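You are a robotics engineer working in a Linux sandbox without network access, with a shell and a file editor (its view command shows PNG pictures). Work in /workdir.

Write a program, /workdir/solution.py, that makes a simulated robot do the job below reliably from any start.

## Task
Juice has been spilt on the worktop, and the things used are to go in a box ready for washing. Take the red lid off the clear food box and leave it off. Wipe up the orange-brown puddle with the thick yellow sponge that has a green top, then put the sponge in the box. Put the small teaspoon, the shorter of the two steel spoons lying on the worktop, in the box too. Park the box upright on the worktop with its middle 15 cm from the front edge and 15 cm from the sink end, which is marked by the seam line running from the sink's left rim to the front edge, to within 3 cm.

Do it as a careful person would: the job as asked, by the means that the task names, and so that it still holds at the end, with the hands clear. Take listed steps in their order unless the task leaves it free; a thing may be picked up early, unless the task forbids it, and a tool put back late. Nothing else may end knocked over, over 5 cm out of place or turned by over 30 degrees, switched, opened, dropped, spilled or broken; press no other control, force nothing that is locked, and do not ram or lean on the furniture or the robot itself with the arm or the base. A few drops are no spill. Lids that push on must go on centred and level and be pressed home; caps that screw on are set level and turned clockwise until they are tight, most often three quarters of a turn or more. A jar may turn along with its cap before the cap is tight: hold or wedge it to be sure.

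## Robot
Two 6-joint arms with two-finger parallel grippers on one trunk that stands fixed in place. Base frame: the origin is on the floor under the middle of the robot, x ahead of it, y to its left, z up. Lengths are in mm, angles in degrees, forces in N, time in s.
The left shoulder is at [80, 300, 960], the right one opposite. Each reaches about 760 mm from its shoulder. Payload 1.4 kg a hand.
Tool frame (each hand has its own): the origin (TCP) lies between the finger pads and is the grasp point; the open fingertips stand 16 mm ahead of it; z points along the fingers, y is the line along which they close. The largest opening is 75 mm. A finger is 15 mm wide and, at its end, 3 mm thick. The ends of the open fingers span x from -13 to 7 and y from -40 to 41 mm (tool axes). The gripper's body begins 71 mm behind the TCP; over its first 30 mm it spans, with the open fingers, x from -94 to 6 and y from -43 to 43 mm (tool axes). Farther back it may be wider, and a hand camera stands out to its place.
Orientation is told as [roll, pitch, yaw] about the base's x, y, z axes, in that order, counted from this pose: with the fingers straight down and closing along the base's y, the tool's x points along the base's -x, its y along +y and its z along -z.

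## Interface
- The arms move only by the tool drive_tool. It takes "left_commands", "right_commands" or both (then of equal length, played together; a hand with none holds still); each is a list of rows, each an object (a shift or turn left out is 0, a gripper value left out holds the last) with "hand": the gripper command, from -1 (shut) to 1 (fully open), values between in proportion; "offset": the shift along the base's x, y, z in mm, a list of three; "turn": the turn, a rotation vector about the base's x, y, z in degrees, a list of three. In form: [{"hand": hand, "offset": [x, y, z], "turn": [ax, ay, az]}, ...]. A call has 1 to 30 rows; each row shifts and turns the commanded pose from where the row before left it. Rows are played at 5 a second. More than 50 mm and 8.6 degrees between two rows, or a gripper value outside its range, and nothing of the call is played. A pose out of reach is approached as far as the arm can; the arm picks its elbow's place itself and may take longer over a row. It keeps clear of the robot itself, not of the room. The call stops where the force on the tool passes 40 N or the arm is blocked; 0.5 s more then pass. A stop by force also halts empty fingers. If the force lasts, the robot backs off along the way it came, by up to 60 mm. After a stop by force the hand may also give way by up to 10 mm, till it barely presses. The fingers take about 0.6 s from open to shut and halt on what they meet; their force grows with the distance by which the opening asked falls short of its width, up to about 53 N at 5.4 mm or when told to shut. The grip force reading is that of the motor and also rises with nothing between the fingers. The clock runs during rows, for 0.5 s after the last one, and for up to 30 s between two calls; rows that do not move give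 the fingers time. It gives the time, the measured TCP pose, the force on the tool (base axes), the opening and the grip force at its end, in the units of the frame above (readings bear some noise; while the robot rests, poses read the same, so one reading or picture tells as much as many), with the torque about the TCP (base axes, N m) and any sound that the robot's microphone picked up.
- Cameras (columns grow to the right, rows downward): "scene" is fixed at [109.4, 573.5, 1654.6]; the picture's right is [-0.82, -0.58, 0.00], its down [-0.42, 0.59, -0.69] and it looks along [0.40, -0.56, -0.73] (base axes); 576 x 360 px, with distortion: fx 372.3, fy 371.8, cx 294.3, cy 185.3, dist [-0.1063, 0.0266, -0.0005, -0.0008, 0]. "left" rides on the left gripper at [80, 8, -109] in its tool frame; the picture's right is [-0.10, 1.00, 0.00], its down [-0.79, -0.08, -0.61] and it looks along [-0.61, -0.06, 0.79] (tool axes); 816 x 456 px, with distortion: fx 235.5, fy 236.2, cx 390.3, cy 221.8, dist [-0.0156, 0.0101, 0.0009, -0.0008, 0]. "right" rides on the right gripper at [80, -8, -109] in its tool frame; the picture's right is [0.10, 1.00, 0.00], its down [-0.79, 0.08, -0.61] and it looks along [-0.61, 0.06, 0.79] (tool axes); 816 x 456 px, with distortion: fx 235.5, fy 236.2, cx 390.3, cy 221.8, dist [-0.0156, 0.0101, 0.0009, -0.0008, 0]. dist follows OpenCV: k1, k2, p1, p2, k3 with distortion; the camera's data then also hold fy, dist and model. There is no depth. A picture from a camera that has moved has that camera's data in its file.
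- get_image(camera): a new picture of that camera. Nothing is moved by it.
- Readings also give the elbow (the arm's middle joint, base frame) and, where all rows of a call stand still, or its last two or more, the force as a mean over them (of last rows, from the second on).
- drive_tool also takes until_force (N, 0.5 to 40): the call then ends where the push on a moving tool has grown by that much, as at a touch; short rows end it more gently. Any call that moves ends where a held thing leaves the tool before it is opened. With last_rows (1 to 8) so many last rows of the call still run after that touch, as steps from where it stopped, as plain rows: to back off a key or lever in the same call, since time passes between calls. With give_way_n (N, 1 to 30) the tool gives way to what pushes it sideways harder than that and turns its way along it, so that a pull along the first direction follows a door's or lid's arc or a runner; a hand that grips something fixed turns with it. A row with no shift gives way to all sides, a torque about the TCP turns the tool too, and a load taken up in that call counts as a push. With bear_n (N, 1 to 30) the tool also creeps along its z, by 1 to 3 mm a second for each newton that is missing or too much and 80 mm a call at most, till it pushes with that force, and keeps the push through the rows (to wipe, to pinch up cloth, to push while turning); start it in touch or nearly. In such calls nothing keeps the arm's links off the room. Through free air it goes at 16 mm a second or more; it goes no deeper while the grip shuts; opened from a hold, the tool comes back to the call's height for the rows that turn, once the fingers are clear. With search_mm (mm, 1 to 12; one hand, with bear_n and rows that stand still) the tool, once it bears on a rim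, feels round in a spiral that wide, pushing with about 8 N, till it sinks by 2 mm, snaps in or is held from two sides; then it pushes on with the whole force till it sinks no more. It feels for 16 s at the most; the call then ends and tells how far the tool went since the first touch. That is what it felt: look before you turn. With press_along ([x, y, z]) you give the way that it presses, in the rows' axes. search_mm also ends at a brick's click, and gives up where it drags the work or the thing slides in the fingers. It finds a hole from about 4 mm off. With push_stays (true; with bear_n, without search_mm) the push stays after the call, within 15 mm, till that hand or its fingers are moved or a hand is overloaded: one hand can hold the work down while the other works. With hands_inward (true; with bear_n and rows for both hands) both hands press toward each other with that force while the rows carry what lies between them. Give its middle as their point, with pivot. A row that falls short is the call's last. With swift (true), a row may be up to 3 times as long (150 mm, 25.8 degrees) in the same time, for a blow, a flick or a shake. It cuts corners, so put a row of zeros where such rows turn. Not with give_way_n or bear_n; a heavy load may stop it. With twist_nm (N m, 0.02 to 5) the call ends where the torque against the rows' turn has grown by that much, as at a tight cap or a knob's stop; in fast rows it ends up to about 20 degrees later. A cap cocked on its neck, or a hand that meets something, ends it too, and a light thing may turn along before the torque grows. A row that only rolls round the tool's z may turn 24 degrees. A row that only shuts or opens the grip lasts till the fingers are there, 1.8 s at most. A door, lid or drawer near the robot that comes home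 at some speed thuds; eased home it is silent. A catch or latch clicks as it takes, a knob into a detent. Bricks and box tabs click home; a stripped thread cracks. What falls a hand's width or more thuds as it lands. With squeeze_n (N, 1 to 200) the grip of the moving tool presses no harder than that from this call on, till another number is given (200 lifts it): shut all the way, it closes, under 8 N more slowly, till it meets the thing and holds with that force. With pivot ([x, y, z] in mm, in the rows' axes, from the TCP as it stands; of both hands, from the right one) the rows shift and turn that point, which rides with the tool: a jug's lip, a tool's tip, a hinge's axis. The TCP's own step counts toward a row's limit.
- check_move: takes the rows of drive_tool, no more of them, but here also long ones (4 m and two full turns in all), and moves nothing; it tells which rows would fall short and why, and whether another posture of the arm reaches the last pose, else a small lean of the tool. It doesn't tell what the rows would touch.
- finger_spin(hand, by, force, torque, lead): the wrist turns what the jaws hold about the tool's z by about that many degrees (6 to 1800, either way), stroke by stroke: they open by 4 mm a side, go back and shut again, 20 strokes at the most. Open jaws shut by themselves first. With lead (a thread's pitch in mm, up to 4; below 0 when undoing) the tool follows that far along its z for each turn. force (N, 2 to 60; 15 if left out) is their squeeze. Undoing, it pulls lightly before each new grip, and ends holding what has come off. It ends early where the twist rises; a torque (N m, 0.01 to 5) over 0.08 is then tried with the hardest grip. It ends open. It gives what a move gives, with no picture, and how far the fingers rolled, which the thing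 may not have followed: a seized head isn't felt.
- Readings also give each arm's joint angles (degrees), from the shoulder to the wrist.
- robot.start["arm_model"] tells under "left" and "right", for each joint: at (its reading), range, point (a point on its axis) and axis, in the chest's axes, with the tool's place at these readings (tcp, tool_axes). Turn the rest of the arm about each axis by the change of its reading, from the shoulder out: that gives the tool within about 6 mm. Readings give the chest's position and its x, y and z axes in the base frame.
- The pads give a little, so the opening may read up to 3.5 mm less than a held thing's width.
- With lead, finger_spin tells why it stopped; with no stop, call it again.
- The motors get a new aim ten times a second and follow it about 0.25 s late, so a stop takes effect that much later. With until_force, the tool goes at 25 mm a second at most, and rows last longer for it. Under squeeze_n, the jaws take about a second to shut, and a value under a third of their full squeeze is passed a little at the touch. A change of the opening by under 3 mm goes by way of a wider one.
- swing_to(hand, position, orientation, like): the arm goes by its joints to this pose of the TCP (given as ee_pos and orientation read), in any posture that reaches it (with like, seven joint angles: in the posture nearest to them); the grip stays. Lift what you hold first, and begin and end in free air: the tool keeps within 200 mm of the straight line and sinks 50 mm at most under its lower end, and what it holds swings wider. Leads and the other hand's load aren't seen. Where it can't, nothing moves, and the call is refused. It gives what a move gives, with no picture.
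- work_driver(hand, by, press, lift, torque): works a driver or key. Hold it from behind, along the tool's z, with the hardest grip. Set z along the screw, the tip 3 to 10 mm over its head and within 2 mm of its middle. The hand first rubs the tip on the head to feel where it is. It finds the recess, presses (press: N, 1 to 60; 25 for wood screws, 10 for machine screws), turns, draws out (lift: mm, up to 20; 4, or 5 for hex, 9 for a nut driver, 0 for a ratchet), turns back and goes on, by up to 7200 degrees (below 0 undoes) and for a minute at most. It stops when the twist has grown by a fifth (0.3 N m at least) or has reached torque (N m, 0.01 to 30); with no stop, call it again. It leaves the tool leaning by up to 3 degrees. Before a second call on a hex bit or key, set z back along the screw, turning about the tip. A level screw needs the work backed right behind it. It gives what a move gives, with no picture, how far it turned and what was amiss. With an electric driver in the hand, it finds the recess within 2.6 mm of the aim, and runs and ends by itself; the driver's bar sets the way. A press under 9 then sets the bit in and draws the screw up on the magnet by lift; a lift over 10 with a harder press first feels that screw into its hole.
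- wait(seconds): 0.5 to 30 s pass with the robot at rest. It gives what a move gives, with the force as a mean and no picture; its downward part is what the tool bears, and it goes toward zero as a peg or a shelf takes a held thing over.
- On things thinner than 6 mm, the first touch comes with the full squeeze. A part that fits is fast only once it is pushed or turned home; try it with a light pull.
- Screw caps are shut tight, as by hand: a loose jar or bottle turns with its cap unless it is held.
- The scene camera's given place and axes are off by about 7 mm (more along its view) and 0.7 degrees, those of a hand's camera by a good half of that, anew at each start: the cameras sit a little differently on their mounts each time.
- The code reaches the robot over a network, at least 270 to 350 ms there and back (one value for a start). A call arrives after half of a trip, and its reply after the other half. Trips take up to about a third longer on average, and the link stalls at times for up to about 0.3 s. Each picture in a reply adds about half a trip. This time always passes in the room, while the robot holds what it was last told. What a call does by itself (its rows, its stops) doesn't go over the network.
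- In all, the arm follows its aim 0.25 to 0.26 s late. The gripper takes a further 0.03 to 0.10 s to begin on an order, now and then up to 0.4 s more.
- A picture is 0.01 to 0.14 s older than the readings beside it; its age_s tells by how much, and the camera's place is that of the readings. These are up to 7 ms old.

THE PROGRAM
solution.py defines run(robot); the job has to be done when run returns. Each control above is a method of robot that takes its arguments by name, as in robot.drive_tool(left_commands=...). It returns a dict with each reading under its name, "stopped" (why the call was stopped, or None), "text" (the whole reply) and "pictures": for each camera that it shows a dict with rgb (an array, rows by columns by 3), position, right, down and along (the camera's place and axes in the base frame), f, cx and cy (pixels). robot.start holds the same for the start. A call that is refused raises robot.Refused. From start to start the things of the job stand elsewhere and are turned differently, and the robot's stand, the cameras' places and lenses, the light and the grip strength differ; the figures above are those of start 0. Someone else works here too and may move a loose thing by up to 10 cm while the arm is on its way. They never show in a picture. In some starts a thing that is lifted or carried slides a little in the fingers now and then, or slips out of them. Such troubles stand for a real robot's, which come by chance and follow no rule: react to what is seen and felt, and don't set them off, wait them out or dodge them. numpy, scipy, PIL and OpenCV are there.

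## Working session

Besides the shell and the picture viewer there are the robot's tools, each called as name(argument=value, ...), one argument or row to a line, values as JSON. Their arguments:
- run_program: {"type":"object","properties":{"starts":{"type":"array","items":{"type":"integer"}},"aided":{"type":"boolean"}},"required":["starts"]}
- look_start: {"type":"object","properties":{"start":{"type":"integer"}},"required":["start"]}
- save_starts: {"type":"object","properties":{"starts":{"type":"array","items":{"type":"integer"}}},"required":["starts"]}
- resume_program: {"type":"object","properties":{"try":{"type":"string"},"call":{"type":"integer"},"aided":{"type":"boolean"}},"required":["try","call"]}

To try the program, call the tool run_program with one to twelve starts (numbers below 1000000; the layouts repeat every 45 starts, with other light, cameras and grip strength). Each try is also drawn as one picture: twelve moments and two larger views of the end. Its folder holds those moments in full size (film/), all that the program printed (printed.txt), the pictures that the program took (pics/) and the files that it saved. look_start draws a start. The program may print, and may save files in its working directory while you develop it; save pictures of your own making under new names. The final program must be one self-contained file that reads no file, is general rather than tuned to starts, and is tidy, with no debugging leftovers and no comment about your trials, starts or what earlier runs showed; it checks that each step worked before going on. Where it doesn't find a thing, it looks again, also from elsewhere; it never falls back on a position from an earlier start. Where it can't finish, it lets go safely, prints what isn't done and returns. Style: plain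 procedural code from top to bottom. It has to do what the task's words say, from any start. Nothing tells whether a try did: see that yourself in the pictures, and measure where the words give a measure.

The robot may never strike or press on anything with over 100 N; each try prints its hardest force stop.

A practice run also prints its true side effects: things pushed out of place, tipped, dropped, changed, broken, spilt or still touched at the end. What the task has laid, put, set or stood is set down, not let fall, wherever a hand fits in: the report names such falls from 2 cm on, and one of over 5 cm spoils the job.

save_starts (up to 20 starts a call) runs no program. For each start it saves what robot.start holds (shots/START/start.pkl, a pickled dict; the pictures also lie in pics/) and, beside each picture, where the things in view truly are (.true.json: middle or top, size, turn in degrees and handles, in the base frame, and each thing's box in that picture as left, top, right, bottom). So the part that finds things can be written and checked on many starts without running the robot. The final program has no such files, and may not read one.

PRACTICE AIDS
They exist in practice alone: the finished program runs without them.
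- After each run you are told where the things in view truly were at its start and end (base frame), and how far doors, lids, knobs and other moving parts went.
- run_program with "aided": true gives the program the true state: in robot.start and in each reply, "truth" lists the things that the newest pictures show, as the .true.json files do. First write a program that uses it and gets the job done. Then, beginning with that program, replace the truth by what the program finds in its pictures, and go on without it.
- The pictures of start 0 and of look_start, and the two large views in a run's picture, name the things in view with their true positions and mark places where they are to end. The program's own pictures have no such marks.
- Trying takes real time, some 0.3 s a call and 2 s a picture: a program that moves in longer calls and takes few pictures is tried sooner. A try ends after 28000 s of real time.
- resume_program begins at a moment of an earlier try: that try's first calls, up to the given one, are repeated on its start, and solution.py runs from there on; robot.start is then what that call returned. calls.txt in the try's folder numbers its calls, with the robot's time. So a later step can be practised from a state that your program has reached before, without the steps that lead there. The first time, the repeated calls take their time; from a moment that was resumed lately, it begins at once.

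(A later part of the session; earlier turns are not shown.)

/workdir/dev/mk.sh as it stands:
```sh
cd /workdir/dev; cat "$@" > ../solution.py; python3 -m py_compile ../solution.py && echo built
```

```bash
        off = yaw_of(axes) - bearing("right", centre)
        holds = [(np.array([back, 0, 10.0]), hand_axes(-np.sign(off) * skew, SPONGE_TILT)) for back, skew in ((0, 0), (-8, 0), (-8, 8))]
        hold = next((hold for hold in holds if reachable("right", *holding((centre, axes), hold), 20)), None)
        if hold is None or abs(off) > 55:
            out = heading(bearing("right", centre))
            shift = -out * np.clip(apart(centre, BASE["right"]) - 570, 25, 150)
            drag("right", (centre, axes), track_sponge, [0, -20 * np.sin(np.radians(off)), 13], 75, shift, -np.clip(off, -45, 45))
            spot = centre + shift
            continue
        sponge = close_in("right", (centre, axes), lambda cam, place: track_sponge(cam, place), hold, ((-45, 0, 70), (-12, 0, 30)), 75)
        if sponge and take_hold("right", upright(sponge), hold, width=28):
            back_off("right", 50 * UP)
            if has_sponge():
                return hold
    raise RuntimeError("the sponge could not be picked up")


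def wipe(points):
    """Rub the sponge over the points in overlapping strokes."""
    yaw = yaw_of(STATE["box"][1]) / 2
    local = points @ turn(UP, yaw)
    (x0, y0, _), (x1, y1, _) = local.min(0), local.max(0)
    inset = min(10, (y1 - y0) / 2)
    lanes = np.linspace(y0 + inset, y1 - inset, 1 + int(np.ceil((y1 - y0 - 2 * inset) / 28)))
    ends = [x1 + 18, x0 - 18]
    path = [turn(UP, yaw) @ [x, y, STATE["held"]["right"]] for k, y in enumerate(lanes) for x in ends[::(-1) ** k]]
    axes = hand_axes(yaw, SPONGE_TILT)
    if travel("right", path[0] + 40 * UP, axes, height=TOP + 110) and trace("right", [(path[0], axes)], 12, -3 * UP):
        for a, b in zip(path, path[1:]):
            if not trace("right", [((a + b) / 2, axes), (b, axes)], 15, -3 * UP) and not has_sponge():
                break
    trace("right", [(pose("right")[0] + 35 * UP, axes)])


def wipe_puddle(puddle):
    """Wipe until no juice is seen; gives the hold by which the sponge is still held."""
    hold, left_over = None, [puddle[1]]
    spot = puddle[0] + [160, -30, 0]
    for attempt in range(7):
        if not has_sponge():
            hold = take_sponge(spot)
        if attempt == 0:
            left_over = see_juice(peer("right", puddle[0] + [25, 0, 0], 190, width=None), puddle[0], 90, 8) or left_over
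        wipe(np.vstack(left_over))
        spot = pose("right")[0]
        left_over = see_juice(peer("right", puddle[0] + [45, 0, 0], 190, width=None), puddle[0], 90, 8)
        if not left_over:
            return hold
    raise RuntimeError("some juice is left")


def sponge_in_box(cam, box):
    inside = sample(cam, sponge_colours(cam)[0], placed(overhead(np.arange(-70, 71, 4), np.arange(-34, 35, 4), 4).reshape(-1, 3), np.array([[*box[0], yaw_of(box[1])]])))
    return np.nansum(inside) * 16 > 2000


def load_sponge(hold):
    spot = pose("right")[0]
    for attempt in range(5):
        if not has_sponge():
            hold = take_sponge(spot)
        inside = np.array([hold[0][0], 0, 24.0]), hand_axes(yaw_of(-hold[1]), SPONGE_TILT - 6)
        box = close_in("right", find_box("right", None), track_box, inside, ((-10, 0, 85), (0, 0, 45)), None)
        if box and has_sponge():
            trace("right", [holding(box, inside)], 8)
            for width in (42, 52, 60):
                trace("right", [holding(box, inside, (0, 0, 0.8 * (width - 42)))], 8, width=width)
            release("right", 64)
            back_off("right", 40 * UP)
        spot = pose("right")[0]
        if not has_sponge():
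            box = find_box("right")
            if sponge_in_box(look("right"), box):
                return
    raise RuntimeError("the sponge did not go into the box")


# ---------------------------------------------------------------- the teaspoon

SPOON_TILT = 43


def has_spoon():
    return "left" in STATE["held"] and opening("left") > 0.6


def spoon_hold(spoon):
    """A hold across the handle; shutting fingers turn the spoon their way, so the hand may stand askew to it."""
    off = (yaw_of(spoon[1]) - bearing("left", spoon[0]) + 180) % 360 - 180
    for skew in (0, 15, 30, 45):
        for along in (-5, -20):
            azimuth = half_turn(off) - np.sign(half_turn(off)) * min(skew, abs(half_turn(off))) - off
            hold = np.array([along, 0, 16.0]), hand_axes(azimuth, SPOON_TILT)
            if abs(azimuth + off) <= 60 and reachable("left", *holding(spoon, hold, (0, 0, 25)), 16):
                return hold
    return None


def take_spoon(spot):
    """Pick the teaspoon up; gives the hand's pose in the axes of the spoon, x pointing away from the hand."""
    for attempt in range(8):
        release("left", 75)
        spoon = find("teaspoon", "left", see_spoon, spot)
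        spot, hold = spoon[0], spoon_hold(spoon)
        if hold is None:
            out = heading(bearing("left", spot))
            shift = -out * np.clip(apart(spot, BASE["left"]) - 560, 40, 130)
            along = -30 * (out @ spoon[1][:, 0])
            drag("left", spoon, track_spoon, spoon[1].T @ out * 6 + [along, 0, 4], 60, shift, 0)
            spot = spot + shift
            continue
        back = hold[1][:, 2] * [1, 1, 0]
        spoon = close_in("left", spoon, track_spoon, hold, (70 * UP - 50 * back, 28 * UP - 10 * back), 50)
        if spoon is None or not move("left", *holding(spoon, hold, 8 * UP), 10, 2):
            continue
        trace("left", [holding(spoon, hold)], 6, -1.5 * UP)
        STATE["held"]["left"] = pose("left")[0][2]
        grip("left", 0, 20)
        p, axes = pose("left")
        ahead = turn(UP, yaw_of(-axes))
        bowl = np.sign(ahead[:, 0] @ spoon[1][:, 0])
        guess = np.r_[p[:2], spoon[0][2]] - ahead @ [bowl * hold[0][0], 0, 0], ahead * [bowl, bowl, 1]
        spoon = track_spoon(look("left"), guess) or guess
        trace("left", [(p + 40 * UP, axes)])
        if has_spoon():
            frame = spoon[1] * [bowl, bowl, 1]
            return frame.T @ (p - spoon[0]), frame.T @ axes
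    raise RuntimeError("the teaspoon could not be picked up")


def load_spoon():
    spot = STATE["corner"] + [290, 490, 0]
    for attempt in range(4):
        offset, axes = take_spoon(spot)

        def dipped(angle, x, z):
            """The hold that has the spoon's far end at x and z in the box, and its near end raised."""
            lean = turn([0, 1, 0], angle)
            return np.array([x, 0, z]) + lean @ (offset - [70, 0, 0]), lean @ axes

        box = close_in("left", find_box("left", None), track_box, dipped(18, 60, 12), ((-5, 0, 65), (0, 0, 28)), None)
        if box and has_spoon():
            trace("left", [holding(box, dipped(*stage)) for stage in ((18, 60, 12), (18, 73, 10), (4, 72, 6))], 6)
            release("left", 16)
            back_off("left", 60 * UP)
            return
    raise RuntimeError("the teaspoon did not go into the box")


# ---------------------------------------------------------------- the job

def wake_up(robot):
    STATE.update(robot=robot, reply=robot.start)
    STATE["twist"]["scene"] = np.eye(3)
    for side in BASE:
        STATE["twist"][side], STATE["aim"][side] = np.eye(3), joints(side)
        STATE["mount"][side] = mount_error(camera(robot.start["pictures"][side]), *read_pose(side))
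    for side in BASE:
        p, axes = pose(side)
        if p[2] < CLEAR - 30:
            move(side, np.r_[p[:2], CLEAR - 10], turn(np.cross(UP, heading(joints(side)[0])), -10) @ axes)


def let_go():
    """Lower what is held to the height that it was taken from, open the fingers and lift the hands clear."""
    for side, z in list(STATE["held"].items()):
        p, axes = pose(side)
        trace(side, [(np.r_[p[:2], z], axes)], 10)
        release(side, min(75, opening(side) + 40))
    for side in BASE:
        rest(side)


def run(robot):
    to_do = ["take the lid off", "wipe up the puddle", "put the sponge in the box", "put the teaspoon in the box", "park the box"]
    try:
        wake_up(robot)
        STATE["corner"] = find("seam", "right", see_marks, np.array([400.0, -230.0]))
        puddle = find("puddle", "right", see_puddle, STATE["corner"] + [170, 170, 0])
        take_lid_off(puddle)
        to_do.pop(0)
        put_box("left", loading_place(puddle[1][:, 1].max() + 125), 25)
        rest("left")
        hold = wipe_puddle(puddle)
        to_do.pop(0)
        load_sponge(hold)
        to_do.pop(0)
        rest("right")
        load_spoon()
        to_do.pop(0)
        park_box()
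        to_do.pop(0)
    except (RuntimeError, robot.Refused) as trouble:
        print("Stopped:", trouble)
        print("Not done:", "; ".join(to_do))
    let_go()
E
cat > z_dbg.py <<'E'


import pickle, os, copy, time
np.set_printoptions(precision=1, suppress=True, linewidth=220)
_N = [0, 0]
def _fmt(v):
    if isinstance(v, dict): return 'cam' if 'K' in v else str(list(v))
    if callable(v): return v.__name__
    if isinstance(v, tuple) and len(v) == 2 and getattr(v[1], 'shape', 0) == (3, 3):
        return '(%s y%.0f s%.0f)' % (np.round(v[0]).astype(int).tolist(), yaw_of(v[1]), slant(v[1]))
    if isinstance(v, np.ndarray): return str(np.round(v, 0).astype(int).tolist()) if v.size <= 4 else 'arr%s' % (v.shape,)
    if isinstance(v, (tuple, list)): return '[' + ','.join(_fmt(x) for x in v[:4]) + ']'
    if isinstance(v, float): return '%.2f' % v
    return str(v)
def _log(text):
    with open('log.txt', 'a') as f: f.write('%3d %5.0f %s%s\n' % (_N[0], STATE['reply']['time'] if 'reply' in STATE else 0, '  ' * _N[1], text))
def _wrap(name, enter):
    f = globals()[name]
    def g(*a, **k):
        if enter:
            _log('> %s(%s)' % (name, ', '.join(_fmt(x) for x in a))); _N[1] += 1
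            pickle.dump(({k: v for k, v in STATE.items() if k not in ('robot', 'reply')}, [x for x in a if not callable(x)]), open('st_%03d_%s.pkl' % (_N[0], name), 'wb'))
        try: r = f(*a, **k)
        finally: _N[1] -= enter
        if not enter or r is not None: _log('%s -> %s' % (name, _fmt(r)))
        return r
    g.__name__ = name; globals()[name] = g
for _n in 'take_lid_off pinch_lid pop_lid peel_lid shift_lid lay_lid_aside put_box slide_box park_box take_sponge topple_sponge drag wipe wipe_puddle load_sponge take_spoon load_spoon let_go'.split():
    if _n in globals(): _wrap(_n, 1)
for _n in 'see_marks see_puddle see_juice see_lid track_lid see_sponge track_sponge see_box track_box see_spoon track_spoon see_room_for_lid sponge_in_box spoon_in_box spoon_hold'.split():
    if _n in globals(): _wrap(_n, 0)
_best_of, _play, _look, _grip, _camera = best_of, play, look, grip, camera
def best_of(fits, least):
    fits = list(fits)
    if fits and least not in (0.9, 0.85): _log('      score %.2f' % max(f[0] for f in fits))
    return _best_of(fits, least)
def play(rows, **options):
    ok = _play(rows, **options)
    for l in STATE['reply']['text'].split('\n'):
        if l.startswith(('heard', 'stopped')): _log('!! %s %s' % (list(rows), l[:170]))
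    return ok
def grip(side, width, squeeze=200):
    r = _grip(side, width, squeeze); _log('grip %s %s -> %.1f f%.1f at %s' % (side, width, r, STATE['reply'][side + '_gripper_force'], _fmt(pose(side)[0]))); return r
def look(name):
    cam = _look(name); T = {t['name']: t for t in _LAST[0].get('truth', [])}
    pickle.dump(dict(R=cam['R'], t=cam['t'], name=name, truth=T, corner=STATE.get('corner'), box=STATE.get('box')), open('cam_%03d.pkl' % _N[0], 'wb'))
    _log('look %s %s  %s' % (name, _fmt(pose(name)[0]) if name != 'scene' else '', ' '.join('%s%s y%s t%s' % (n[:5], [int(x) for x in T[n]['centre']], T[n].get('yaw', ''), T[n].get('tilt', '')) for n in ('lid', 'food box', 'sponge', 'teaspoon') if n in T)))
    return cam
_LAST = [None]
class _Counted:
    def __init__(self, robot): self.r = robot; self.start = robot.start; self.Refused = robot.Refused
    def __getattr__(self, name):
        def call(**k):
            _N[0] += 1; _LAST[0] = getattr(self.r, name)(**k); return _LAST[0]
        return call
_run = run
def run(robot):
    _run(_Counted(robot))
def restore(robot, path):
    state, args = pickle.load(open(path, 'rb')); STATE.update(state); STATE.update(robot=_Counted(robot), reply=robot.start); _N[0] = int(os.path.basename(path).split('_')[1]); return args
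E
cat > mk.sh <<'E'
cd /workdir/src; cat a_arm.py b_pic.py c_see.py d_job.py "$@" > ../solution.py; python3 -m py_compile ../solution.py && echo built
E
cat > lib.py <<'E'
import pickle, json, glob, sys, time
for _f in 'a_arm b_pic c_see d_job'.split(): exec(compile(open(f'/workdir/src/{_f}.py').read(), _f + '.py', 'exec'))
exec(open('/workdir/dev/common.py').read())
np.set_printoptions(precision=1, suppress=True, linewidth=200)
for _s in (*BASE, 'scene'): STATE['twist'][_s] = np.eye(3)
def rundir(run, s): return sorted(glob.glob(f'/workdir/runs/{int(run):03d}_start{s}'))[-1]
def getcam(run, s, n):
    d = rundir(run, s); m = pickle.load(open(f'{d}/cam_{n:03d}.pkl', 'rb')); pic = shot(f"{d}/pics/{n:03d}_{m['name']}.png")
    cam = camera(pic); cam.update(m); cam['rgb'] = pic['rgb']; STATE['corner'] = m['corner']; STATE['box'] = m['box']; return cam
E
cat > t1.py <<'E'
exec(open('lib.py').read())
f=lambda v: None if v is None else (v[0].round(),round(yaw_of(v[1])),round(slant(v[1])))
for s in (0,3,5,8,20,35):
    cams=pickle.load(open(f'/workdir/runs/044_start{s}/cams.pkl','rb'))
    T=truth(s); b=np.array(T['food box']['centre'],float); STATE['corner']=b+[-235,-315,-30]
    print(s,b,T['sponge']['centre'],T['teaspoon']['centre'],T['teaspoon']['yaw'])
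    for i,c0 in enumerate(cams):
        cam=recam(c0,camera); t0=time.time()
        m=see_marks(cam); p=see_puddle(cam)
        print('  ',i,None if m is None else m-STATE['corner'],p and (p[0]-b,len(p[1])),'lid',f(see_lid(cam)),'sp',f(see_sponge(cam)),'spoon',f(see_spoon(cam)),(lambda r:r and r[0]-b)(see_room_for_lid(cam)) if i==5 else '',round(time.time()-t0,1))
E
sh mk.sh z_dbg.py; python3 t1.py
```

```text
built
0 [620.  50. 930.] [670.0, -160.0, 916.0] [616.0, 291.0, 907.0] 78.0
   0 [ 5. -9.  0.] (array([ -80.7, -152.7,  -30. ]), 2205) lid (array([618.,  47., 959.]), 1, 0) sp (array([ 665., -162.,  916.]), -57, 0) spoon None  0.3
   1 None None lid (array([623.,  46., 957.]), 1, 0) sp (array([ 665., -165.,  918.]), -57, 0) spoon None  0.2
   2 [ 6. -7.  0.] (array([ -79.8, -150.6,  -30. ]), 2248) lid (array([621.,  52., 958.]), 1, 0) sp (array([ 666., -160.,  916.]), -57, 0) spoon None  0.2
   3 None None lid (array([622.,  44., 961.]), 0, 0) sp None spoon None  0.1
   4 None None lid (array([623.,  49., 966.]), -1, 0) sp (array([ 675., -167.,  920.]), 125, 0) spoon (array([616., 290., 901.]), 80, 0)  0.8
   5 None None lid (array([626.,  53., 960.]), -1, 0) sp None spoon (array([620., 297., 903.]), 67, 0) [-80. 515. -17.] 0.2
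   6 None (array([ -88.5, -153.5,  -30. ]), 2297) lid (array([609.,  49., 962.]), 0, 1) sp (array([ 659., -161.,  917.]), -59, 0) spoon None  0.2
3 [570.  50. 930.] [548.0, -238.0, 945.0] [692.0, 249.0, 907.0] -3.0
   0 [9. 0. 0.] (array([ -68.6, -137.3,  -30. ]), 2961) lid (array([557., 105., 960.]), 58, 0) sp (array([ 540., -230.,  956.]), -95, 46) spoon None  1.1
   1 None None lid (array([571.,  56., 970.]), 0, 0) sp (array([ 544., -234.,  960.]), -97, 43) spoon None  0.7
   2 None (array([ -64.3, -144.7,  -30. ]), 2920) lid (array([576.,  52., 966.]), -1, 1) sp (array([ 520., -255.,  972.]), -90, 49) spoon (array([ 584., -176.,  902.]), -138, 0)  0.7
   3 None (array([ -79.4, -140.8,  -30. ]), 2352) lid (array([569.,  55., 956.]), -1, 0) sp None spoon None  0.7
   4 None None lid (array([575.,  53., 953.]), -2, 0) sp None spoon (array([683., 248., 905.]), -5, 0)  0.8
   5 None None lid (array([647.,  -9., 913.]), -8, 0) sp None spoon (array([681., 253., 903.]), 6, 0) [-100.  495.  -17.] 0.4
   6 None (array([ -76.3, -159.2,  -30. ]), 2656) lid (array([568.,  40., 959.]), 1, 0) sp (array([ 547., -243.,  942.]), -99, 43) spoon (array([693., 242., 901.]), -4, 0)  0.7
5 [520.   0. 930.] [656.0, -130.0, 916.0] [664.0, 199.0, 907.0] -90.0
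   0 None (array([ -79.1, -154.3,  -30. ]), 2427) lid (array([520.,  -6., 957.]), 1, 0) sp (array([ 649., -135.,  917.]), 0, 0) spoon None  0.2
   1 None None lid (array([520.,  -5., 952.]), 0, 1) sp (array([ 650., -136.,  914.]), -180, 0) spoon None  0.2
   2 None (array([ -81.1, -154. ,  -30. ]), 2437) lid (array([517.,  -2., 956.]), 1, 0) sp (array([ 647., -134.,  917.]), 179, 0) spoon None  0.2
   3 None (array([ -74.9, -160.5,  -30. ]), 2461) lid (array([521.,  -4., 962.]), 1, 0) sp None spoon None  0.2
   4 None None lid (array([526.,  -5., 962.]), -1, 1) sp None spoon (array([663., 200., 900.]), -95, 0)  0.8
   5 None None lid None sp None spoon (array([669., 202., 905.]), -88, 0) [-90. 515. -17.] 0.2
   6 None (array([ -80.1, -148.9,  -30. ]), 1992) lid (array([517.,  -7., 962.]), 0, 1) sp (array([ 653., -137.,  919.]), 178, 0) spoon (array([661., 169., 900.]), -104, 0)  0.3
8 [620. 100. 930.] [756.0, -51.0, 916.0] [729.0, 244.0, 907.0] 109.0
   0 [10. -1.  0.] None lid (array([606., 149., 960.]), 57, 0) sp (array([764., -40., 918.]), 14, 0) spoon None  0.6
   1 None (array([ -66.2, -136.1,  -30. ]), 2935) lid (array([626., 105., 971.]), 0, 0) sp (array([756., -52., 930.]), 13, 0) spoon None  0.3
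   2 [  9. -10.   0.] (array([ -71.2, -147.5,  -30. ]), 2500) lid (array([623., 101., 963.]), -1, 0) sp (array([760., -53., 919.]), 12, 0) spoon None  0.2
   3 None None lid (array([619.,  95., 963.]), -1, 0) sp (array([705., -31., 940.]), 117, 20) spoon None  0.6
   4 None None lid (array([623., 101., 966.]), 0, 0) sp None spoon (array([724., 244., 901.]), 114, 0)  0.8
   5 None None lid (array([626., 103., 960.]), 0, 1) sp None spoon (array([711., 252., 902.]), 114, 0) None 0.3
   6 None None lid (array([615.,  81., 960.]), 0, 1) sp (array([749., -69., 916.]), 15, 0) spoon None  0.2
20 [620.  50. 930.] [822.0, -195.0, 916.0] [579.0, 302.0, 907.0] 3.0
   0 [ 6. -9.  0.] (array([ -79.4, -152.5,  -30. ]), 2359) lid (array([619.,  46., 959.]), 0, 0) sp (array([ 817., -197.,  915.]), 5, 0) spoon None  1.0
   1 None None lid (array([622.,  47., 959.]), 1, 0) sp (array([ 817., -197.,  919.]), 7, 0) spoon None  0.2
   2 [ 6. -9.  0.] (array([ -78.5, -151.9,  -30. ]), 2428) lid (array([620.,  50., 958.]), 0, 0) sp (array([ 746., -232.,  940.]), -83, 9) spoon None  0.6
   3 None None lid (array([619.,  46., 963.]), 0, 0) sp (array([ 821., -201.,  916.]), 22, 0) spoon (array([574., 290., 901.]), -3, 0)  0.6
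   4 None None lid (array([625.,  50., 966.]), 1, 1) sp (array([ 800., -160.,  937.]), -178, 4) spoon None  0.7
   5 None None lid (array([628.,  54., 960.]), 0, 0) sp None spoon (array([575., 319., 901.]), 9, 0) [-100.  505.  -17.] 0.3
   6 None (array([ -80.8, -142.3,  -30. ]), 2485) lid (array([616.,  58., 961.]), 0, 1) sp (array([ 816., -186.,  917.]), -173, 0) spoon None  0.2
35 [520. 100. 930.] [670.0, -145.0, 916.0] [511.0, 210.0, 907.0] -165.0
   0 [  9. -13.   0.] (array([ -77.2, -157.3,  -30. ]), 2547) lid (array([519.,  89., 960.]), 0, 0) sp (array([ 666., -150.,  917.]), 32, 0) spoon None  0.2
   1 None None lid (array([522.,  93., 957.]), 0, 1) sp (array([ 668., -151.,  918.]), 31, 0) spoon (array([806., 350., 900.]), -96, 0)  0.3
   2 None None lid (array([515.,  96., 959.]), 0, 0) sp (array([ 662., -148.,  916.]), 32, 0) spoon None  0.2
   3 None (array([ -76. , -155.3,  -30. ]), 2407) lid (array([521.,  97., 961.]), 0, 0) sp None spoon None  0.1
   4 None None lid (array([525.,  99., 963.]), -1, 0) sp (array([ 666., -134.,  928.]), 30, 0) spoon None  0.2
   5 None None lid (array([525., 101., 959.]), -1, 0) sp None spoon None [-120.  495.  -17.] 0.2
   6 [ -8. -11.   0.] (array([ -92.9, -151.9,  -30. ]), 2385) lid (array([504., 100., 963.]), 0, 0) sp (array([ 655., -145.,  917.]), 32, 0) spoon None  0.2
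```

```bash
cd /workdir/src; ls -la; cat mk.sh; cat a_arm.py
```

```text
total 88
drwxr-xr-x  2 agent agent  4096 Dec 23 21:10 .
drwxr-xr-x 10 agent agent  4096 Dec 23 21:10 ..
-rw-r--r--  1 agent agent  8670 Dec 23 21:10 a_arm.py
-rw-r--r--  1 agent agent 12445 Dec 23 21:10 b_pic.py
-rw-r--r--  1 agent agent 10755 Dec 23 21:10 c_see.py
-rw-r--r--  1 agent agent 21730 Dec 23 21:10 d_job.py
-rw-r--r--  1 agent agent   689 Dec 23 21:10 lib.py
-rw-r--r--  1 agent agent   131 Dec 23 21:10 mk.sh
-rw-r--r--  1 agent agent   759 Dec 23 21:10 t1.py
-rw-r--r--  1 agent agent  3586 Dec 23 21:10 z_dbg.py
cd /workdir/src; cat a_arm.py b_pic.py c_see.py d_job.py "$@" > ../solution.py; python3 -m py_compile ../solution.py && echo built
"""Open the food box, wipe up the juice, put the sponge and the teaspoon in the box and park it.

The arms are soft and their readings are a little off, so each hand is guided by its own camera.
A thing's place is a pair (middle, axes); its x axis runs along its long side.
"""
import re

import cv2
import numpy as np
from scipy.ndimage import map_coordinates
from scipy.optimize import least_squares
from scipy.spatial.transform import Rotation

TOP = 900.0
CLEAR = TOP + 130
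UP = np.array([0.0, 0.0, 1.0])
STATE = {"aim": {}, "mount": {}, "twist": {}, "held": {}, "sounds": []}


# ---------------------------------------------------------------- geometry

def turn(axis, degrees):
    return Rotation.from_rotvec(np.asarray(axis, float) * degrees, degrees=True).as_matrix()


def heading(degrees):
    return np.array([np.cos(np.radians(degrees)), np.sin(np.radians(degrees)), 0.0])


def yaw_of(axes):
    return np.degrees(np.arctan2(axes[1, 0], axes[0, 0]))


def slant(axes):
    return np.degrees(np.arccos(min(abs(axes[2, 2]), 1.0)))


def half_turn(degrees):
    """The same line's angle between -90 and 90 degrees."""
    return (degrees + 90) % 180 - 90


def apart(a, b):
    return np.hypot(*(np.asarray(a)[:2] - np.asarray(b)[:2]))


def holding(place, hold, offset=(0, 0, 0)):
    """The hand's pose for a hold that is given in a thing's own axes."""
    return place[0] + place[1] @ np.add(hold[0], offset), place[1] @ hold[1]


# ---------------------------------------------------------------- the arms

DOWN_POSE = np.diag([-1.0, 1.0, -1.0])
BASE = {"left": np.array([60.0, 300.0, 960.0]), "right": np.array([60.0, -300.0, 960.0])}
WRIST = np.array([-44.0, 0.0, -166.5])
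SHOULDER, UPPER_ARM, FOREARM, WRIST_LINK, ELBOW_BEND = 20.0, 264.0, 252.2, 74.0, 13.8
LOWEST, HIGHEST = np.array([-140, -80, 21, -86, -85, -116]), np.array([140, 116, 172, 86, 85, 116])
STICTION = np.array([0.18, 0.62, 0.5, 0.3, 0.37, 0.32])
STIFFNESS = np.array([80.0, 80.0, 80.0, 11.0, 11.0, 11.0])


def hand_axes(azimuth, tilt, roll=0.0):
    """Fingers tilted from straight down toward the azimuth; with no roll the camera is underneath."""
    return turn(UP, azimuth) @ turn([0, 1, 0], -tilt) @ DOWN_POSE @ turn(UP, roll)


def bearing(side, p):
    x, y = np.asarray(p)[:2] - BASE[side][:2]
    return np.degrees(np.arctan2(y, x))


def inverse(side, p, axes):
    wrist = np.asarray(p) + axes @ WRIST - BASE[side]
    azimuth = np.degrees(np.arctan2(wrist[1], wrist[0]))
    out, along = heading(azimuth), axes[:, 2]
    yaw = np.degrees(np.arcsin(np.clip(along @ np.cross(UP, out), -1, 1)))
    pitch = np.arctan2(along @ out, along[2]) % (2 * np.pi)
    r = wrist @ out - SHOULDER - WRIST_LINK * np.sin(pitch)
    h = wrist[2] - WRIST_LINK * np.cos(pitch)
    bend = np.arccos(np.clip((r * r + h * h - UPPER_ARM ** 2 - FOREARM ** 2) / (2 * UPPER_ARM * FOREARM), -1, 1))
    lift = np.degrees(np.arctan2(r, h) - np.arctan2(FOREARM * np.sin(bend), UPPER_ARM + FOREARM * np.cos(bend)))
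    elbow = np.degrees(bend) + ELBOW_BEND
    x0 = out * np.cos(pitch) - UP * np.sin(pitch)
    roll = np.degrees(np.arctan2(axes[:, 0] @ np.cross(along, x0), axes[:, 0] @ x0))
    return np.array([azimuth, lift, elbow, np.degrees(pitch) - lift - elbow, yaw, roll])


def forward(side, q):
    out = heading(q[0])
    lift, fore, pitch, yaw, roll = np.radians([q[1], q[1] + q[2] - ELBOW_BEND, q[1] + q[2] + q[3], q[4], q[5]])
    links, angles = np.array([UPPER_ARM, FOREARM, WRIST_LINK]), np.array([lift, fore, pitch])
    wrist = BASE[side] + out * (SHOULDER + links @ np.sin(angles)) + UP * (links @ np.cos(angles))
    along = np.cos(yaw) * (out * np.sin(pitch) + UP * np.cos(pitch)) + np.cross(UP, out) * np.sin(yaw)
    x0 = out * np.cos(pitch) - UP * np.sin(pitch)
    x = x0 * np.cos(roll) + np.cross(along, x0) * np.sin(roll)
    axes = np.column_stack([x, np.cross(along, x), along])
    return wrist - axes @ WRIST, axes


def read_pose(side):
    axes = Rotation.from_euler("xyz", STATE["reply"][side + "_orientation"], degrees=True).as_matrix() @ DOWN_POSE
    return np.array(STATE["reply"][side + "_ee_pos"], float), axes


def pose(side):
    """The hand's pose, with the twist that its camera has shown between reading and room."""
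    p, axes = read_pose(side)
    return p, STATE["twist"][side] @ axes


def solve(side, p, axes):
    return inverse(side, p, STATE["twist"][side].T @ axes)


def reachable(side, p, axes, bend=14):
    q = solve(side, p, axes)
    return np.all(q > LOWEST + [2, 2, bend, 2, 2, 2]) and np.all(q < HIGHEST - 2)


def joints(side):
    return inverse(side, *read_pose(side))


def opening(side):
    return STATE["reply"][side + "_opening"]


def play(rows, **options):
    """Play rows of one hand or of both; a stop leaves the motors aiming at where the arms stand."""
    for first in range(0, max(map(len, rows.values())), 30):
        commands = {side + "_commands": rows[side][first:first + 30] for side in rows}
        reply = STATE["reply"] = STATE["robot"].drive_tool(**commands, **options)
        STATE["sounds"] += re.findall(r"\w+", " ".join(re.findall(r"^heard(.*)", reply["text"], re.M)))
        if reply["stopped"]:
            STATE["aim"].update({side: joints(side) for side in BASE})
            return False
    return True


def rows_between(side, start, end, count):
    poses = [forward(side, q) for q in np.linspace(start, end, count + 1)]
    return [{"offset": (p1 - p0).tolist(), "turn": Rotation.from_matrix(r1 @ r0.T).as_rotvec(degrees=True).tolist()}
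            for (p0, r0), (p1, r1) in zip(poses, poses[1:])]


def steer(paths, step, width=None):
    """Take the motors' aim of each hand through its list of joint angles, by about step mm a row."""
    rows = {side: [] for side in paths}
    for targets in zip(*paths.values()):
        legs = {side: (STATE["aim"][side], np.clip(q, LOWEST, HIGHEST)) for side, q in zip(paths, targets)}
        pace = max(max(np.linalg.norm(row["offset"]) / step, np.linalg.norm(row["turn"]) / min(7.5, step / 2))
                   for side in legs for row in rows_between(side, *legs[side], 12))
        for side in legs:
            rows[side] += rows_between(side, *legs[side], int(12 * pace) + 1)
            STATE["aim"][side] = legs[side][1]
    if width is not None:
        for side in rows:
            rows[side][0]["hand"] = width / 37.5 - 1
    return play(rows)


def loaded(side, q, force):
    """The aim at which the soft arm, standing at q, pushes with this force."""
    levers = np.array([forward(side, q + d)[0] - forward(side, q)[0] for d in 0.01 * np.eye(6)]) / np.radians(10)
    return q + np.degrees(levers @ np.asarray(force, float) / STIFFNESS)


def aims(side, poses, force=(0, 0, 0)):
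    """Joint aims that lead through the poses, each beyond its pose by the friction of the joints."""
    last, targets = joints(side), []
    lead = np.clip(STATE["aim"][side] - loaded(side, last, force), -STICTION, STICTION)
    for p, axes in poses:
        goal = solve(side, p, axes)
        lead = np.where(np.abs(goal - last) > 0.08, np.sign(goal - last) * STICTION, lead)
        targets.append(loaded(side, goal, force) + lead)
        last = goal
    return targets


def trace(side, poses, step=14.0, force=(0, 0, 0), width=None):
    return steer({side: aims(side, poses, force)}, step, width)


def push(side, q, force):
    return steer({side: [loaded(side, q, force)]}, 15.0)


def move(side, p, axes, step=35.0, tries=1, width=None):
    """Go to a pose in free air, and learn from where the arm comes to rest."""
    for attempt in range(tries):
        if attempt and np.linalg.norm(pose(side)[0] - p) < 1.5:
            break
        if not trace(side, [(p, axes)], step, width=width):
            return False
        STATE["aim"][side] = joints(side) + np.clip(STATE["aim"][side] - joints(side), -1.1 * STICTION, 1.1 * STICTION)
    return True


def travel(side, p, axes, width=None, height=CLEAR):
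    """Go to a pose by way of a height at which the hand clears what stands on the worktop."""
    here, hand = pose(side)
    if here[2] < height - 15 and not move(side, np.r_[here[:2], height], hand):
        return False
    if p[2] < height - 15 and not trace(side, [(np.r_[p[:2], height], axes)], 45.0, width=width):
        return False
    return move(side, p, axes, 45.0, width=width)


def rest(side):
    azimuth = 8 if side == "left" else -8
    travel(side, BASE[side] + 350 * heading(azimuth) + 130 * UP, hand_axes(azimuth, 28))


def grip(side, width, squeeze=200):
    for attempt in range(3):
        if play({side: [{"hand": width / 37.5 - 1}, {}]}, squeeze_n=squeeze):
            break
    return opening(side)
```

```bash
cd /workdir/src; cat b_pic.py
```

```text
# ---------------------------------------------------------------- pictures

FINGERTIPS = np.array([[7, -39.2, 15], [7, 39.2, 15.0]])
LENS = np.array([80.0, 0.0, -109.0])


def morph(mask, operation, size):
    return cv2.morphologyEx(mask.astype(np.uint8), operation, cv2.getStructuringElement(cv2.MORPH_ELLIPSE, (size, size))) > 0


def patches(mask, least):
    count, labels, stats, _ = cv2.connectedComponentsWithStats(mask.astype(np.uint8))
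    return [labels == i for i in 1 + np.argsort(-stats[1:, 4]) if stats[i, 4] >= least]


def union(masks, like):
    return np.any([np.zeros(like.shape, bool), *masks], axis=0)


def middle_pixel(mask):
    return np.argwhere(mask).mean(0)[::-1]


def camera(picture):
    """A camera's data with its picture's brightness and tints, counted from the room's pale surfaces."""
    rgb = cv2.GaussianBlur(picture["rgb"].astype(np.float32), (0, 0), 0.6)
    low, high = np.percentile(rgb[..., 1], [50, 90])
    rgb *= 200 / np.median(rgb[(rgb[..., 1] >= low) & (rgb[..., 1] <= high)], axis=0)
    r, g, b = cv2.split(np.log(rgb + 10))
    dark = morph((rgb.max(2) < 105) & (np.abs(r - g) < 0.22) & (np.abs(g - b + 0.1) < 0.3), cv2.MORPH_OPEN, 3)
    arms = union([patch for patch in patches(dark, 600) if patch[[0, -1]].any() or patch[:, [0, -1]].any()], dark)
    u, _, v = np.linalg.svd(np.array([picture["right"], picture["down"], picture["along"]], float).T)
    return {"grey": rgb.mean(2), "bright": rgb.max(2), "red": r - g, "yellow": g - b,
            "hidden": morph(morph(arms, cv2.MORPH_CLOSE, 7), cv2.MORPH_DILATE, 5),
            "R": u @ v, "t": np.array(picture["position"], float), "dist": np.array(picture.get("dist", np.zeros(5)), float),
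            "K": np.array([[picture["f"], 0, picture["cx"]], [0, picture.get("fy", picture["f"]), picture["cy"]], [0, 0, 1.0]])}


def undistort(cam, pixels):
    return cv2.undistortPoints(np.asarray(pixels, float).reshape(-1, 1, 2), cam["K"], cam["dist"]).reshape(-1, 2)


def rays(cam, pixels):
    flat = undistort(cam, pixels)
    d = np.c_[flat, np.ones(len(flat))] @ cam["R"].T
    return d / np.linalg.norm(d, axis=1)[:, None]


def on_plane(cam, pixel, z):
    d = rays(cam, pixel)[0]
    return cam["t"] + d * (z - cam["t"][2]) / min(d[2], -1e-3)


def project(cam, points):
    q = (np.asarray(points, float).reshape(-1, 3) - cam["t"]) @ cam["R"]
    x, y = np.clip(q[:, :2] / np.maximum(q[:, 2:], 1e-3), -2.5, 2.5).T
    r = x * x + y * y
    k1, k2, p1, p2, k3 = cam["dist"]
    g = 1 + r * (k1 + r * (k2 + r * k3))
    flat = np.c_[x * g + 2 * p1 * x * y + p2 * (r + 2 * x * x), y * g + p1 * (r + 2 * y * y) + 2 * p2 * x * y]
    return flat * np.diag(cam["K"])[:2] + cam["K"][:2, 2]


def sample(cam, field, points):
    """The picture's values at a table of points in space; not a number where they can't be seen."""
    pixels = project(cam, points).astype(np.float32).reshape(len(points), -1, 2)
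    return cv2.remap(np.where(cam["hidden"], np.nan, field).astype(np.float32), pixels, None, cv2.INTER_LINEAR, borderValue=np.nan)


def overhead(xs, ys, z=TOP):
    return np.stack(np.meshgrid(xs, ys, [z], indexing="ij"), -1)[:, :, 0]


def around(centre, reach, step, z=TOP):
    steps = np.arange(-reach, reach + 1, step)
    return overhead(centre[0] + steps, centre[1] + steps, z)


def silhouette(cam, points):
    mask = np.zeros(cam["grey"].shape, np.uint8)
    cv2.fillConvexPoly(mask, cv2.convexHull(project(cam, points).round().astype(np.int32)), 1)
    return mask > 0


def glitter(cam):
    """Near 1 where the picture has sharp detail, near 0 on the plain worktop."""
    grey = np.log(cam["grey"] + 30)
    slope = cv2.GaussianBlur(np.hypot(cv2.Sobel(grey, -1, 1, 0), cv2.Sobel(grey, -1, 0, 1)), (0, 0), 1.0)
    plain = np.percentile(slope[~cam["hidden"]], 30)
    return np.tanh(np.maximum(slope - 1.3 * plain, 0) / (2 * plain + 0.08))


def coloured(cam):
    return morph((np.abs(cam["yellow"]) > 0.2) | (np.abs(cam["red"]) > 0.13), cv2.MORPH_DILATE, 5)


def find_fingertips(cam, p, axes):
    """The pixels of the two open fingertips, by matching their outline."""
    grey = np.log(cam["bright"] + 15)
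    shape = np.array([(-31, 35), (-21, 25), (-13, 15), (-8.7, 10), (-3.6, 3), (-2, 0.6), (0, 0), (2, 0.6), (3.3, 3),
                      (4.2, 6), (4.7, 10), (5, 15), (4.8, 25), (4.7, 35)])
    edge = np.vstack([np.linspace(a, b, 3, endpoint=False) for a, b in zip(shape, shape[1:])])
    tips = project(cam, p + FINGERTIPS @ axes.T)
    lean = 0.45 * np.arcsin((tips[1, 1] - tips[0, 1]) / np.linalg.norm(tips[1] - tips[0]))
    for k, sign in enumerate((1, -1)):
        outline = (edge * [sign, 1]) @ np.array([[np.cos(lean), np.sin(lean)], [-np.sin(lean), np.cos(lean)]])
        tangent = np.gradient(outline, axis=0)
        normal = 1.3 * sign * np.c_[tangent[:, 1], -tangent[:, 0]] / np.linalg.norm(tangent, axis=1)[:, None]
        for span, step in ((16, 1), (1, 0.2)):
            d = np.arange(-span, span + 0.01, step)
            places = np.stack(np.meshgrid(d, d), -1).reshape(-1, 1, 2) + tips[k]
            outside, inside = (map_coordinates(grey, (places + outline + n).T[::-1], order=1) for n in (normal, -normal))
            tips[k] = places[np.minimum(outside - inside, 1.0).mean(0).argmax(), 0]
    return tips


def mount_error(cam, p, axes):
    """The shift of a hand's camera, in the tool's axes, that puts the fingertips where they are seen."""
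    across = [np.eye(3) - np.outer(d, d) for d in rays(cam, find_fingertips(cam, p, axes))]
    known = np.concatenate([a @ tip for a, tip in zip(across, p + FINGERTIPS @ axes.T - cam["t"])] + [np.zeros(3)])
    return axes.T @ np.linalg.lstsq(np.vstack(across + [0.05 * np.eye(3)]), known, rcond=None)[0]


def level(cam):
    """The small turn that lays the picture's straight lines along the room's axes, and its doubt in degrees."""
    grey = cv2.createCLAHE(2.5, (8, 5)).apply(np.clip(cv2.GaussianBlur(cam["grey"], (0, 0), 0.5), 0, 255).astype(np.uint8))
    lines = cv2.createLineSegmentDetector().detect(grey)[0]
    lines = np.zeros((0, 4)) if lines is None else lines.reshape(-1, 4)
    length = np.linalg.norm(lines[:, :2] - lines[:, 2:], axis=1)
    middle = np.clip(((lines[:, :2] + lines[:, 2:]) / 2).astype(int), 0, np.array(grey.shape[::-1]) - 1)
    keep = (length > 16) & ~morph(cam["hidden"], cv2.MORPH_DILATE, 5)[middle[:, 1], middle[:, 0]]
    if keep.sum() < 5:
        return np.eye(3), np.inf
    a, b, length = rays(cam, lines[keep, :2]), rays(cam, lines[keep, 2:]), length[keep]
    normals, middles = (v / np.linalg.norm(v, axis=1)[:, None] for v in (np.cross(a, b), a + b))
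    twist, noise, index = np.eye(3), np.hypot(0.004, 0.35 / length), np.arange(len(length))
    for wide in (0.09, 0.07, 0.05, 0.035, 0.025, 0.015, 0.01, 0.005, 0.003, 0, 0):
        n = normals @ twist.T
        lever = np.sqrt(1.02 - (middles @ twist.T) ** 2)
        axis = np.abs(n / lever).argmin(1)
        error = (n / lever)[index, axis]
        slope = np.cross(n, np.eye(3)[axis]) / lever[index, axis][:, None]
        weight = (length / 30 if wide > 0.02 else 1) / ((1 + (error / np.hypot(wide, 2 * noise)) ** 2) * np.hypot(noise, wide / 3)) ** 2
        stiffness = slope.T @ (weight[:, None] * slope) + np.eye(3) / 0.05 ** 2
        pull = slope.T @ (weight * error) + Rotation.from_matrix(twist).as_rotvec() / 0.05 ** 2
        twist = Rotation.from_rotvec(-np.linalg.solve(stiffness, pull)).as_matrix() @ twist
    return twist, np.degrees(np.linalg.eigvalsh(stiffness).min() ** -0.5)


def look(name):
    cam = camera(STATE["robot"].get_image(camera=name)["pictures"][name])
    twist, doubt = level(cam)
    if doubt < 0.3:
        STATE["twist"][name] = twist
    if name != "scene":
        p, axes = read_pose(name)
        cam["t"] = p + STATE["twist"][name] @ (cam["t"] + axes @ STATE["mount"][name] - p)
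    cam["R"] = STATE["twist"][name] @ cam["R"]
    return cam


def peer(side, spot, height=210, swing=0, width=75):
    """Look at a spot of the worktop from above, so that it shows below the fingertips."""
    azimuth = bearing(side, spot) + swing
    for tilt in range(15, 70, 5):
        axes, sight = hand_axes(azimuth, tilt), hand_axes(azimuth, tilt + 14)[:, 2]
        p = np.r_[spot[:2], TOP] + sight * height / sight[2] - axes @ LENS
        p[2] = max(p[2], CLEAR)
        if reachable(side, p, axes, 30):
            break
    travel(side, p, axes, width)
    return look(side)


# ---------------------------------------------------------------- fitting shapes

def ring(length, width, radius, z):
    angle = np.radians(np.linspace(0, 90, 6) + 90 * np.arange(4)[:, None]).ravel()
    corners = np.repeat([(1, 1), (-1, 1), (-1, -1), (1, -1)], 6, axis=0) * [length / 2 - radius, width / 2 - radius]
    return np.c_[corners + radius * np.c_[np.cos(angle), np.sin(angle)], np.full(24, z)]


def rim(*size):
    """Closely spaced points round a ring, with their outward normals."""
    points = ring(*size)
    points = np.vstack([np.linspace(a, b, 1 + int(apart(a, b) / 9), endpoint=False) for a, b in zip(points, np.roll(points, -1, 0))])
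    normals = np.cross(np.roll(points, -1, 0) - np.roll(points, 1, 0), UP)
    return points, normals / np.linalg.norm(normals, axis=1)[:, None]


def hull_distance(corners, points):
    hull = corners[cv2.convexHull(corners.astype(np.float32), returnPoints=False)[:, 0]]
    edge = np.roll(hull, -1, 0) - hull
    normal = np.c_[edge[:, 1], -edge[:, 0]] / np.maximum(np.linalg.norm(edge, axis=1), 1e-9)[:, None]
    return (points @ normal.T - (hull * normal).sum(1)).max(1)


def free_outline(cam, mask):
    """The pixels on a patch's convex outline that neither a gripper nor the picture's border cuts off."""
    pixels = np.vstack([c[:, 0] for c in cv2.findContours(mask.astype(np.uint8), cv2.RETR_EXTERNAL, cv2.CHAIN_APPROX_NONE)[0]])
    flat = undistort(cam, pixels) * cam["K"][0, 0]
    hidden = morph(cam["hidden"], cv2.MORPH_DILATE, 3)
    hidden[:2] = hidden[-2:] = hidden[:, :2] = hidden[:, -2:] = True
    return pixels[(hull_distance(flat, flat) > -2) & ~hidden[pixels[:, 1], pixels[:, 0]]]


def fit_shape(cam, parts, shape, place, give):
    """Shift and turn a convex shape onto the patches near it; give is the spread allowed, in mm and degrees."""
    centre, axes = place
    near = morph(silhouette(cam, 1.35 * shape @ axes.T + centre), cv2.MORPH_DILATE, 11)
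    own = union([patch for patch in parts if near[patch].mean() > 0.4], near)
    outline = free_outline(cam, own) if own.any() else []
    if len(outline) < 20:
        return 0.0, place
    seen = undistort(cam, outline[::1 + len(outline) // 150])

    def misfit(v):
        corners = (shape @ (turn(v[3:], 1) @ axes).T + centre + v[:3] - cam["t"]) @ cam["R"]
        gaps = hull_distance(corners[:, :2] / np.maximum(corners[:, 2:], 5), seen)
        return np.r_[gaps * cam["K"][0, 0] + 0.7, np.tile(v / give, 20)]

    v = np.zeros(6)
    for loss, scale in (("soft_l1", 3), ("cauchy", 1)):
        found = least_squares(misfit, v, loss=loss, f_scale=scale, x_scale=[1, 1, 1, 0.5, 0.5, 0.5], max_nfev=25)
        v = found.x
    centre, axes = centre + v[:3], turn(v[3:], 1) @ axes
    drawn = silhouette(cam, shape @ axes.T + centre) & ~cam["hidden"]
    return np.mean(np.abs(found.fun[:len(seen)]) < 1.8) * min(1.0, 1.7 * (own & drawn).sum() / (drawn.sum() + 1)), (centre, axes)


def placed(points, poses):
    c, s = np.cos(np.radians(poses[:, 3:])), np.sin(np.radians(poses[:, 3:]))
    x, y, z = points.T
    return np.stack([c * x - s * y, s * x + c * y, z + 0 * c], -1) + poses[:, None, :3]


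def sweep(score, place, spans, steps):
    """The best-scoring upright place on ever finer grids of x, y, z and yaw."""
    poses, steps = np.array([[*place[0], yaw_of(place[1])]]), np.array(steps, float)
    for slack in (3.0, 2.0, 1.3, 1.0, 1.0):
        grid = np.stack(np.meshgrid(*[np.arange(-(span // step), span // step + 1) * step for span, step in zip(spans, steps)]), -1)
        poses = (poses[:, None] + grid.reshape(-1, 4)).reshape(-1, 4)
        scores = np.concatenate([score(part, slack) for part in np.array_split(poses, 1 + len(poses) // 5000)])
        poses = poses[np.argsort(-scores)[:12]]
        spans = steps = steps / 1.8
    return scores.max(), (poses[0, :3], turn(UP, poses[0, 3]))


def best_of(fits, least):
    score, place = max(fits, key=lambda fit: fit[0], default=(0.0, None))
    return place if score > least else None
```

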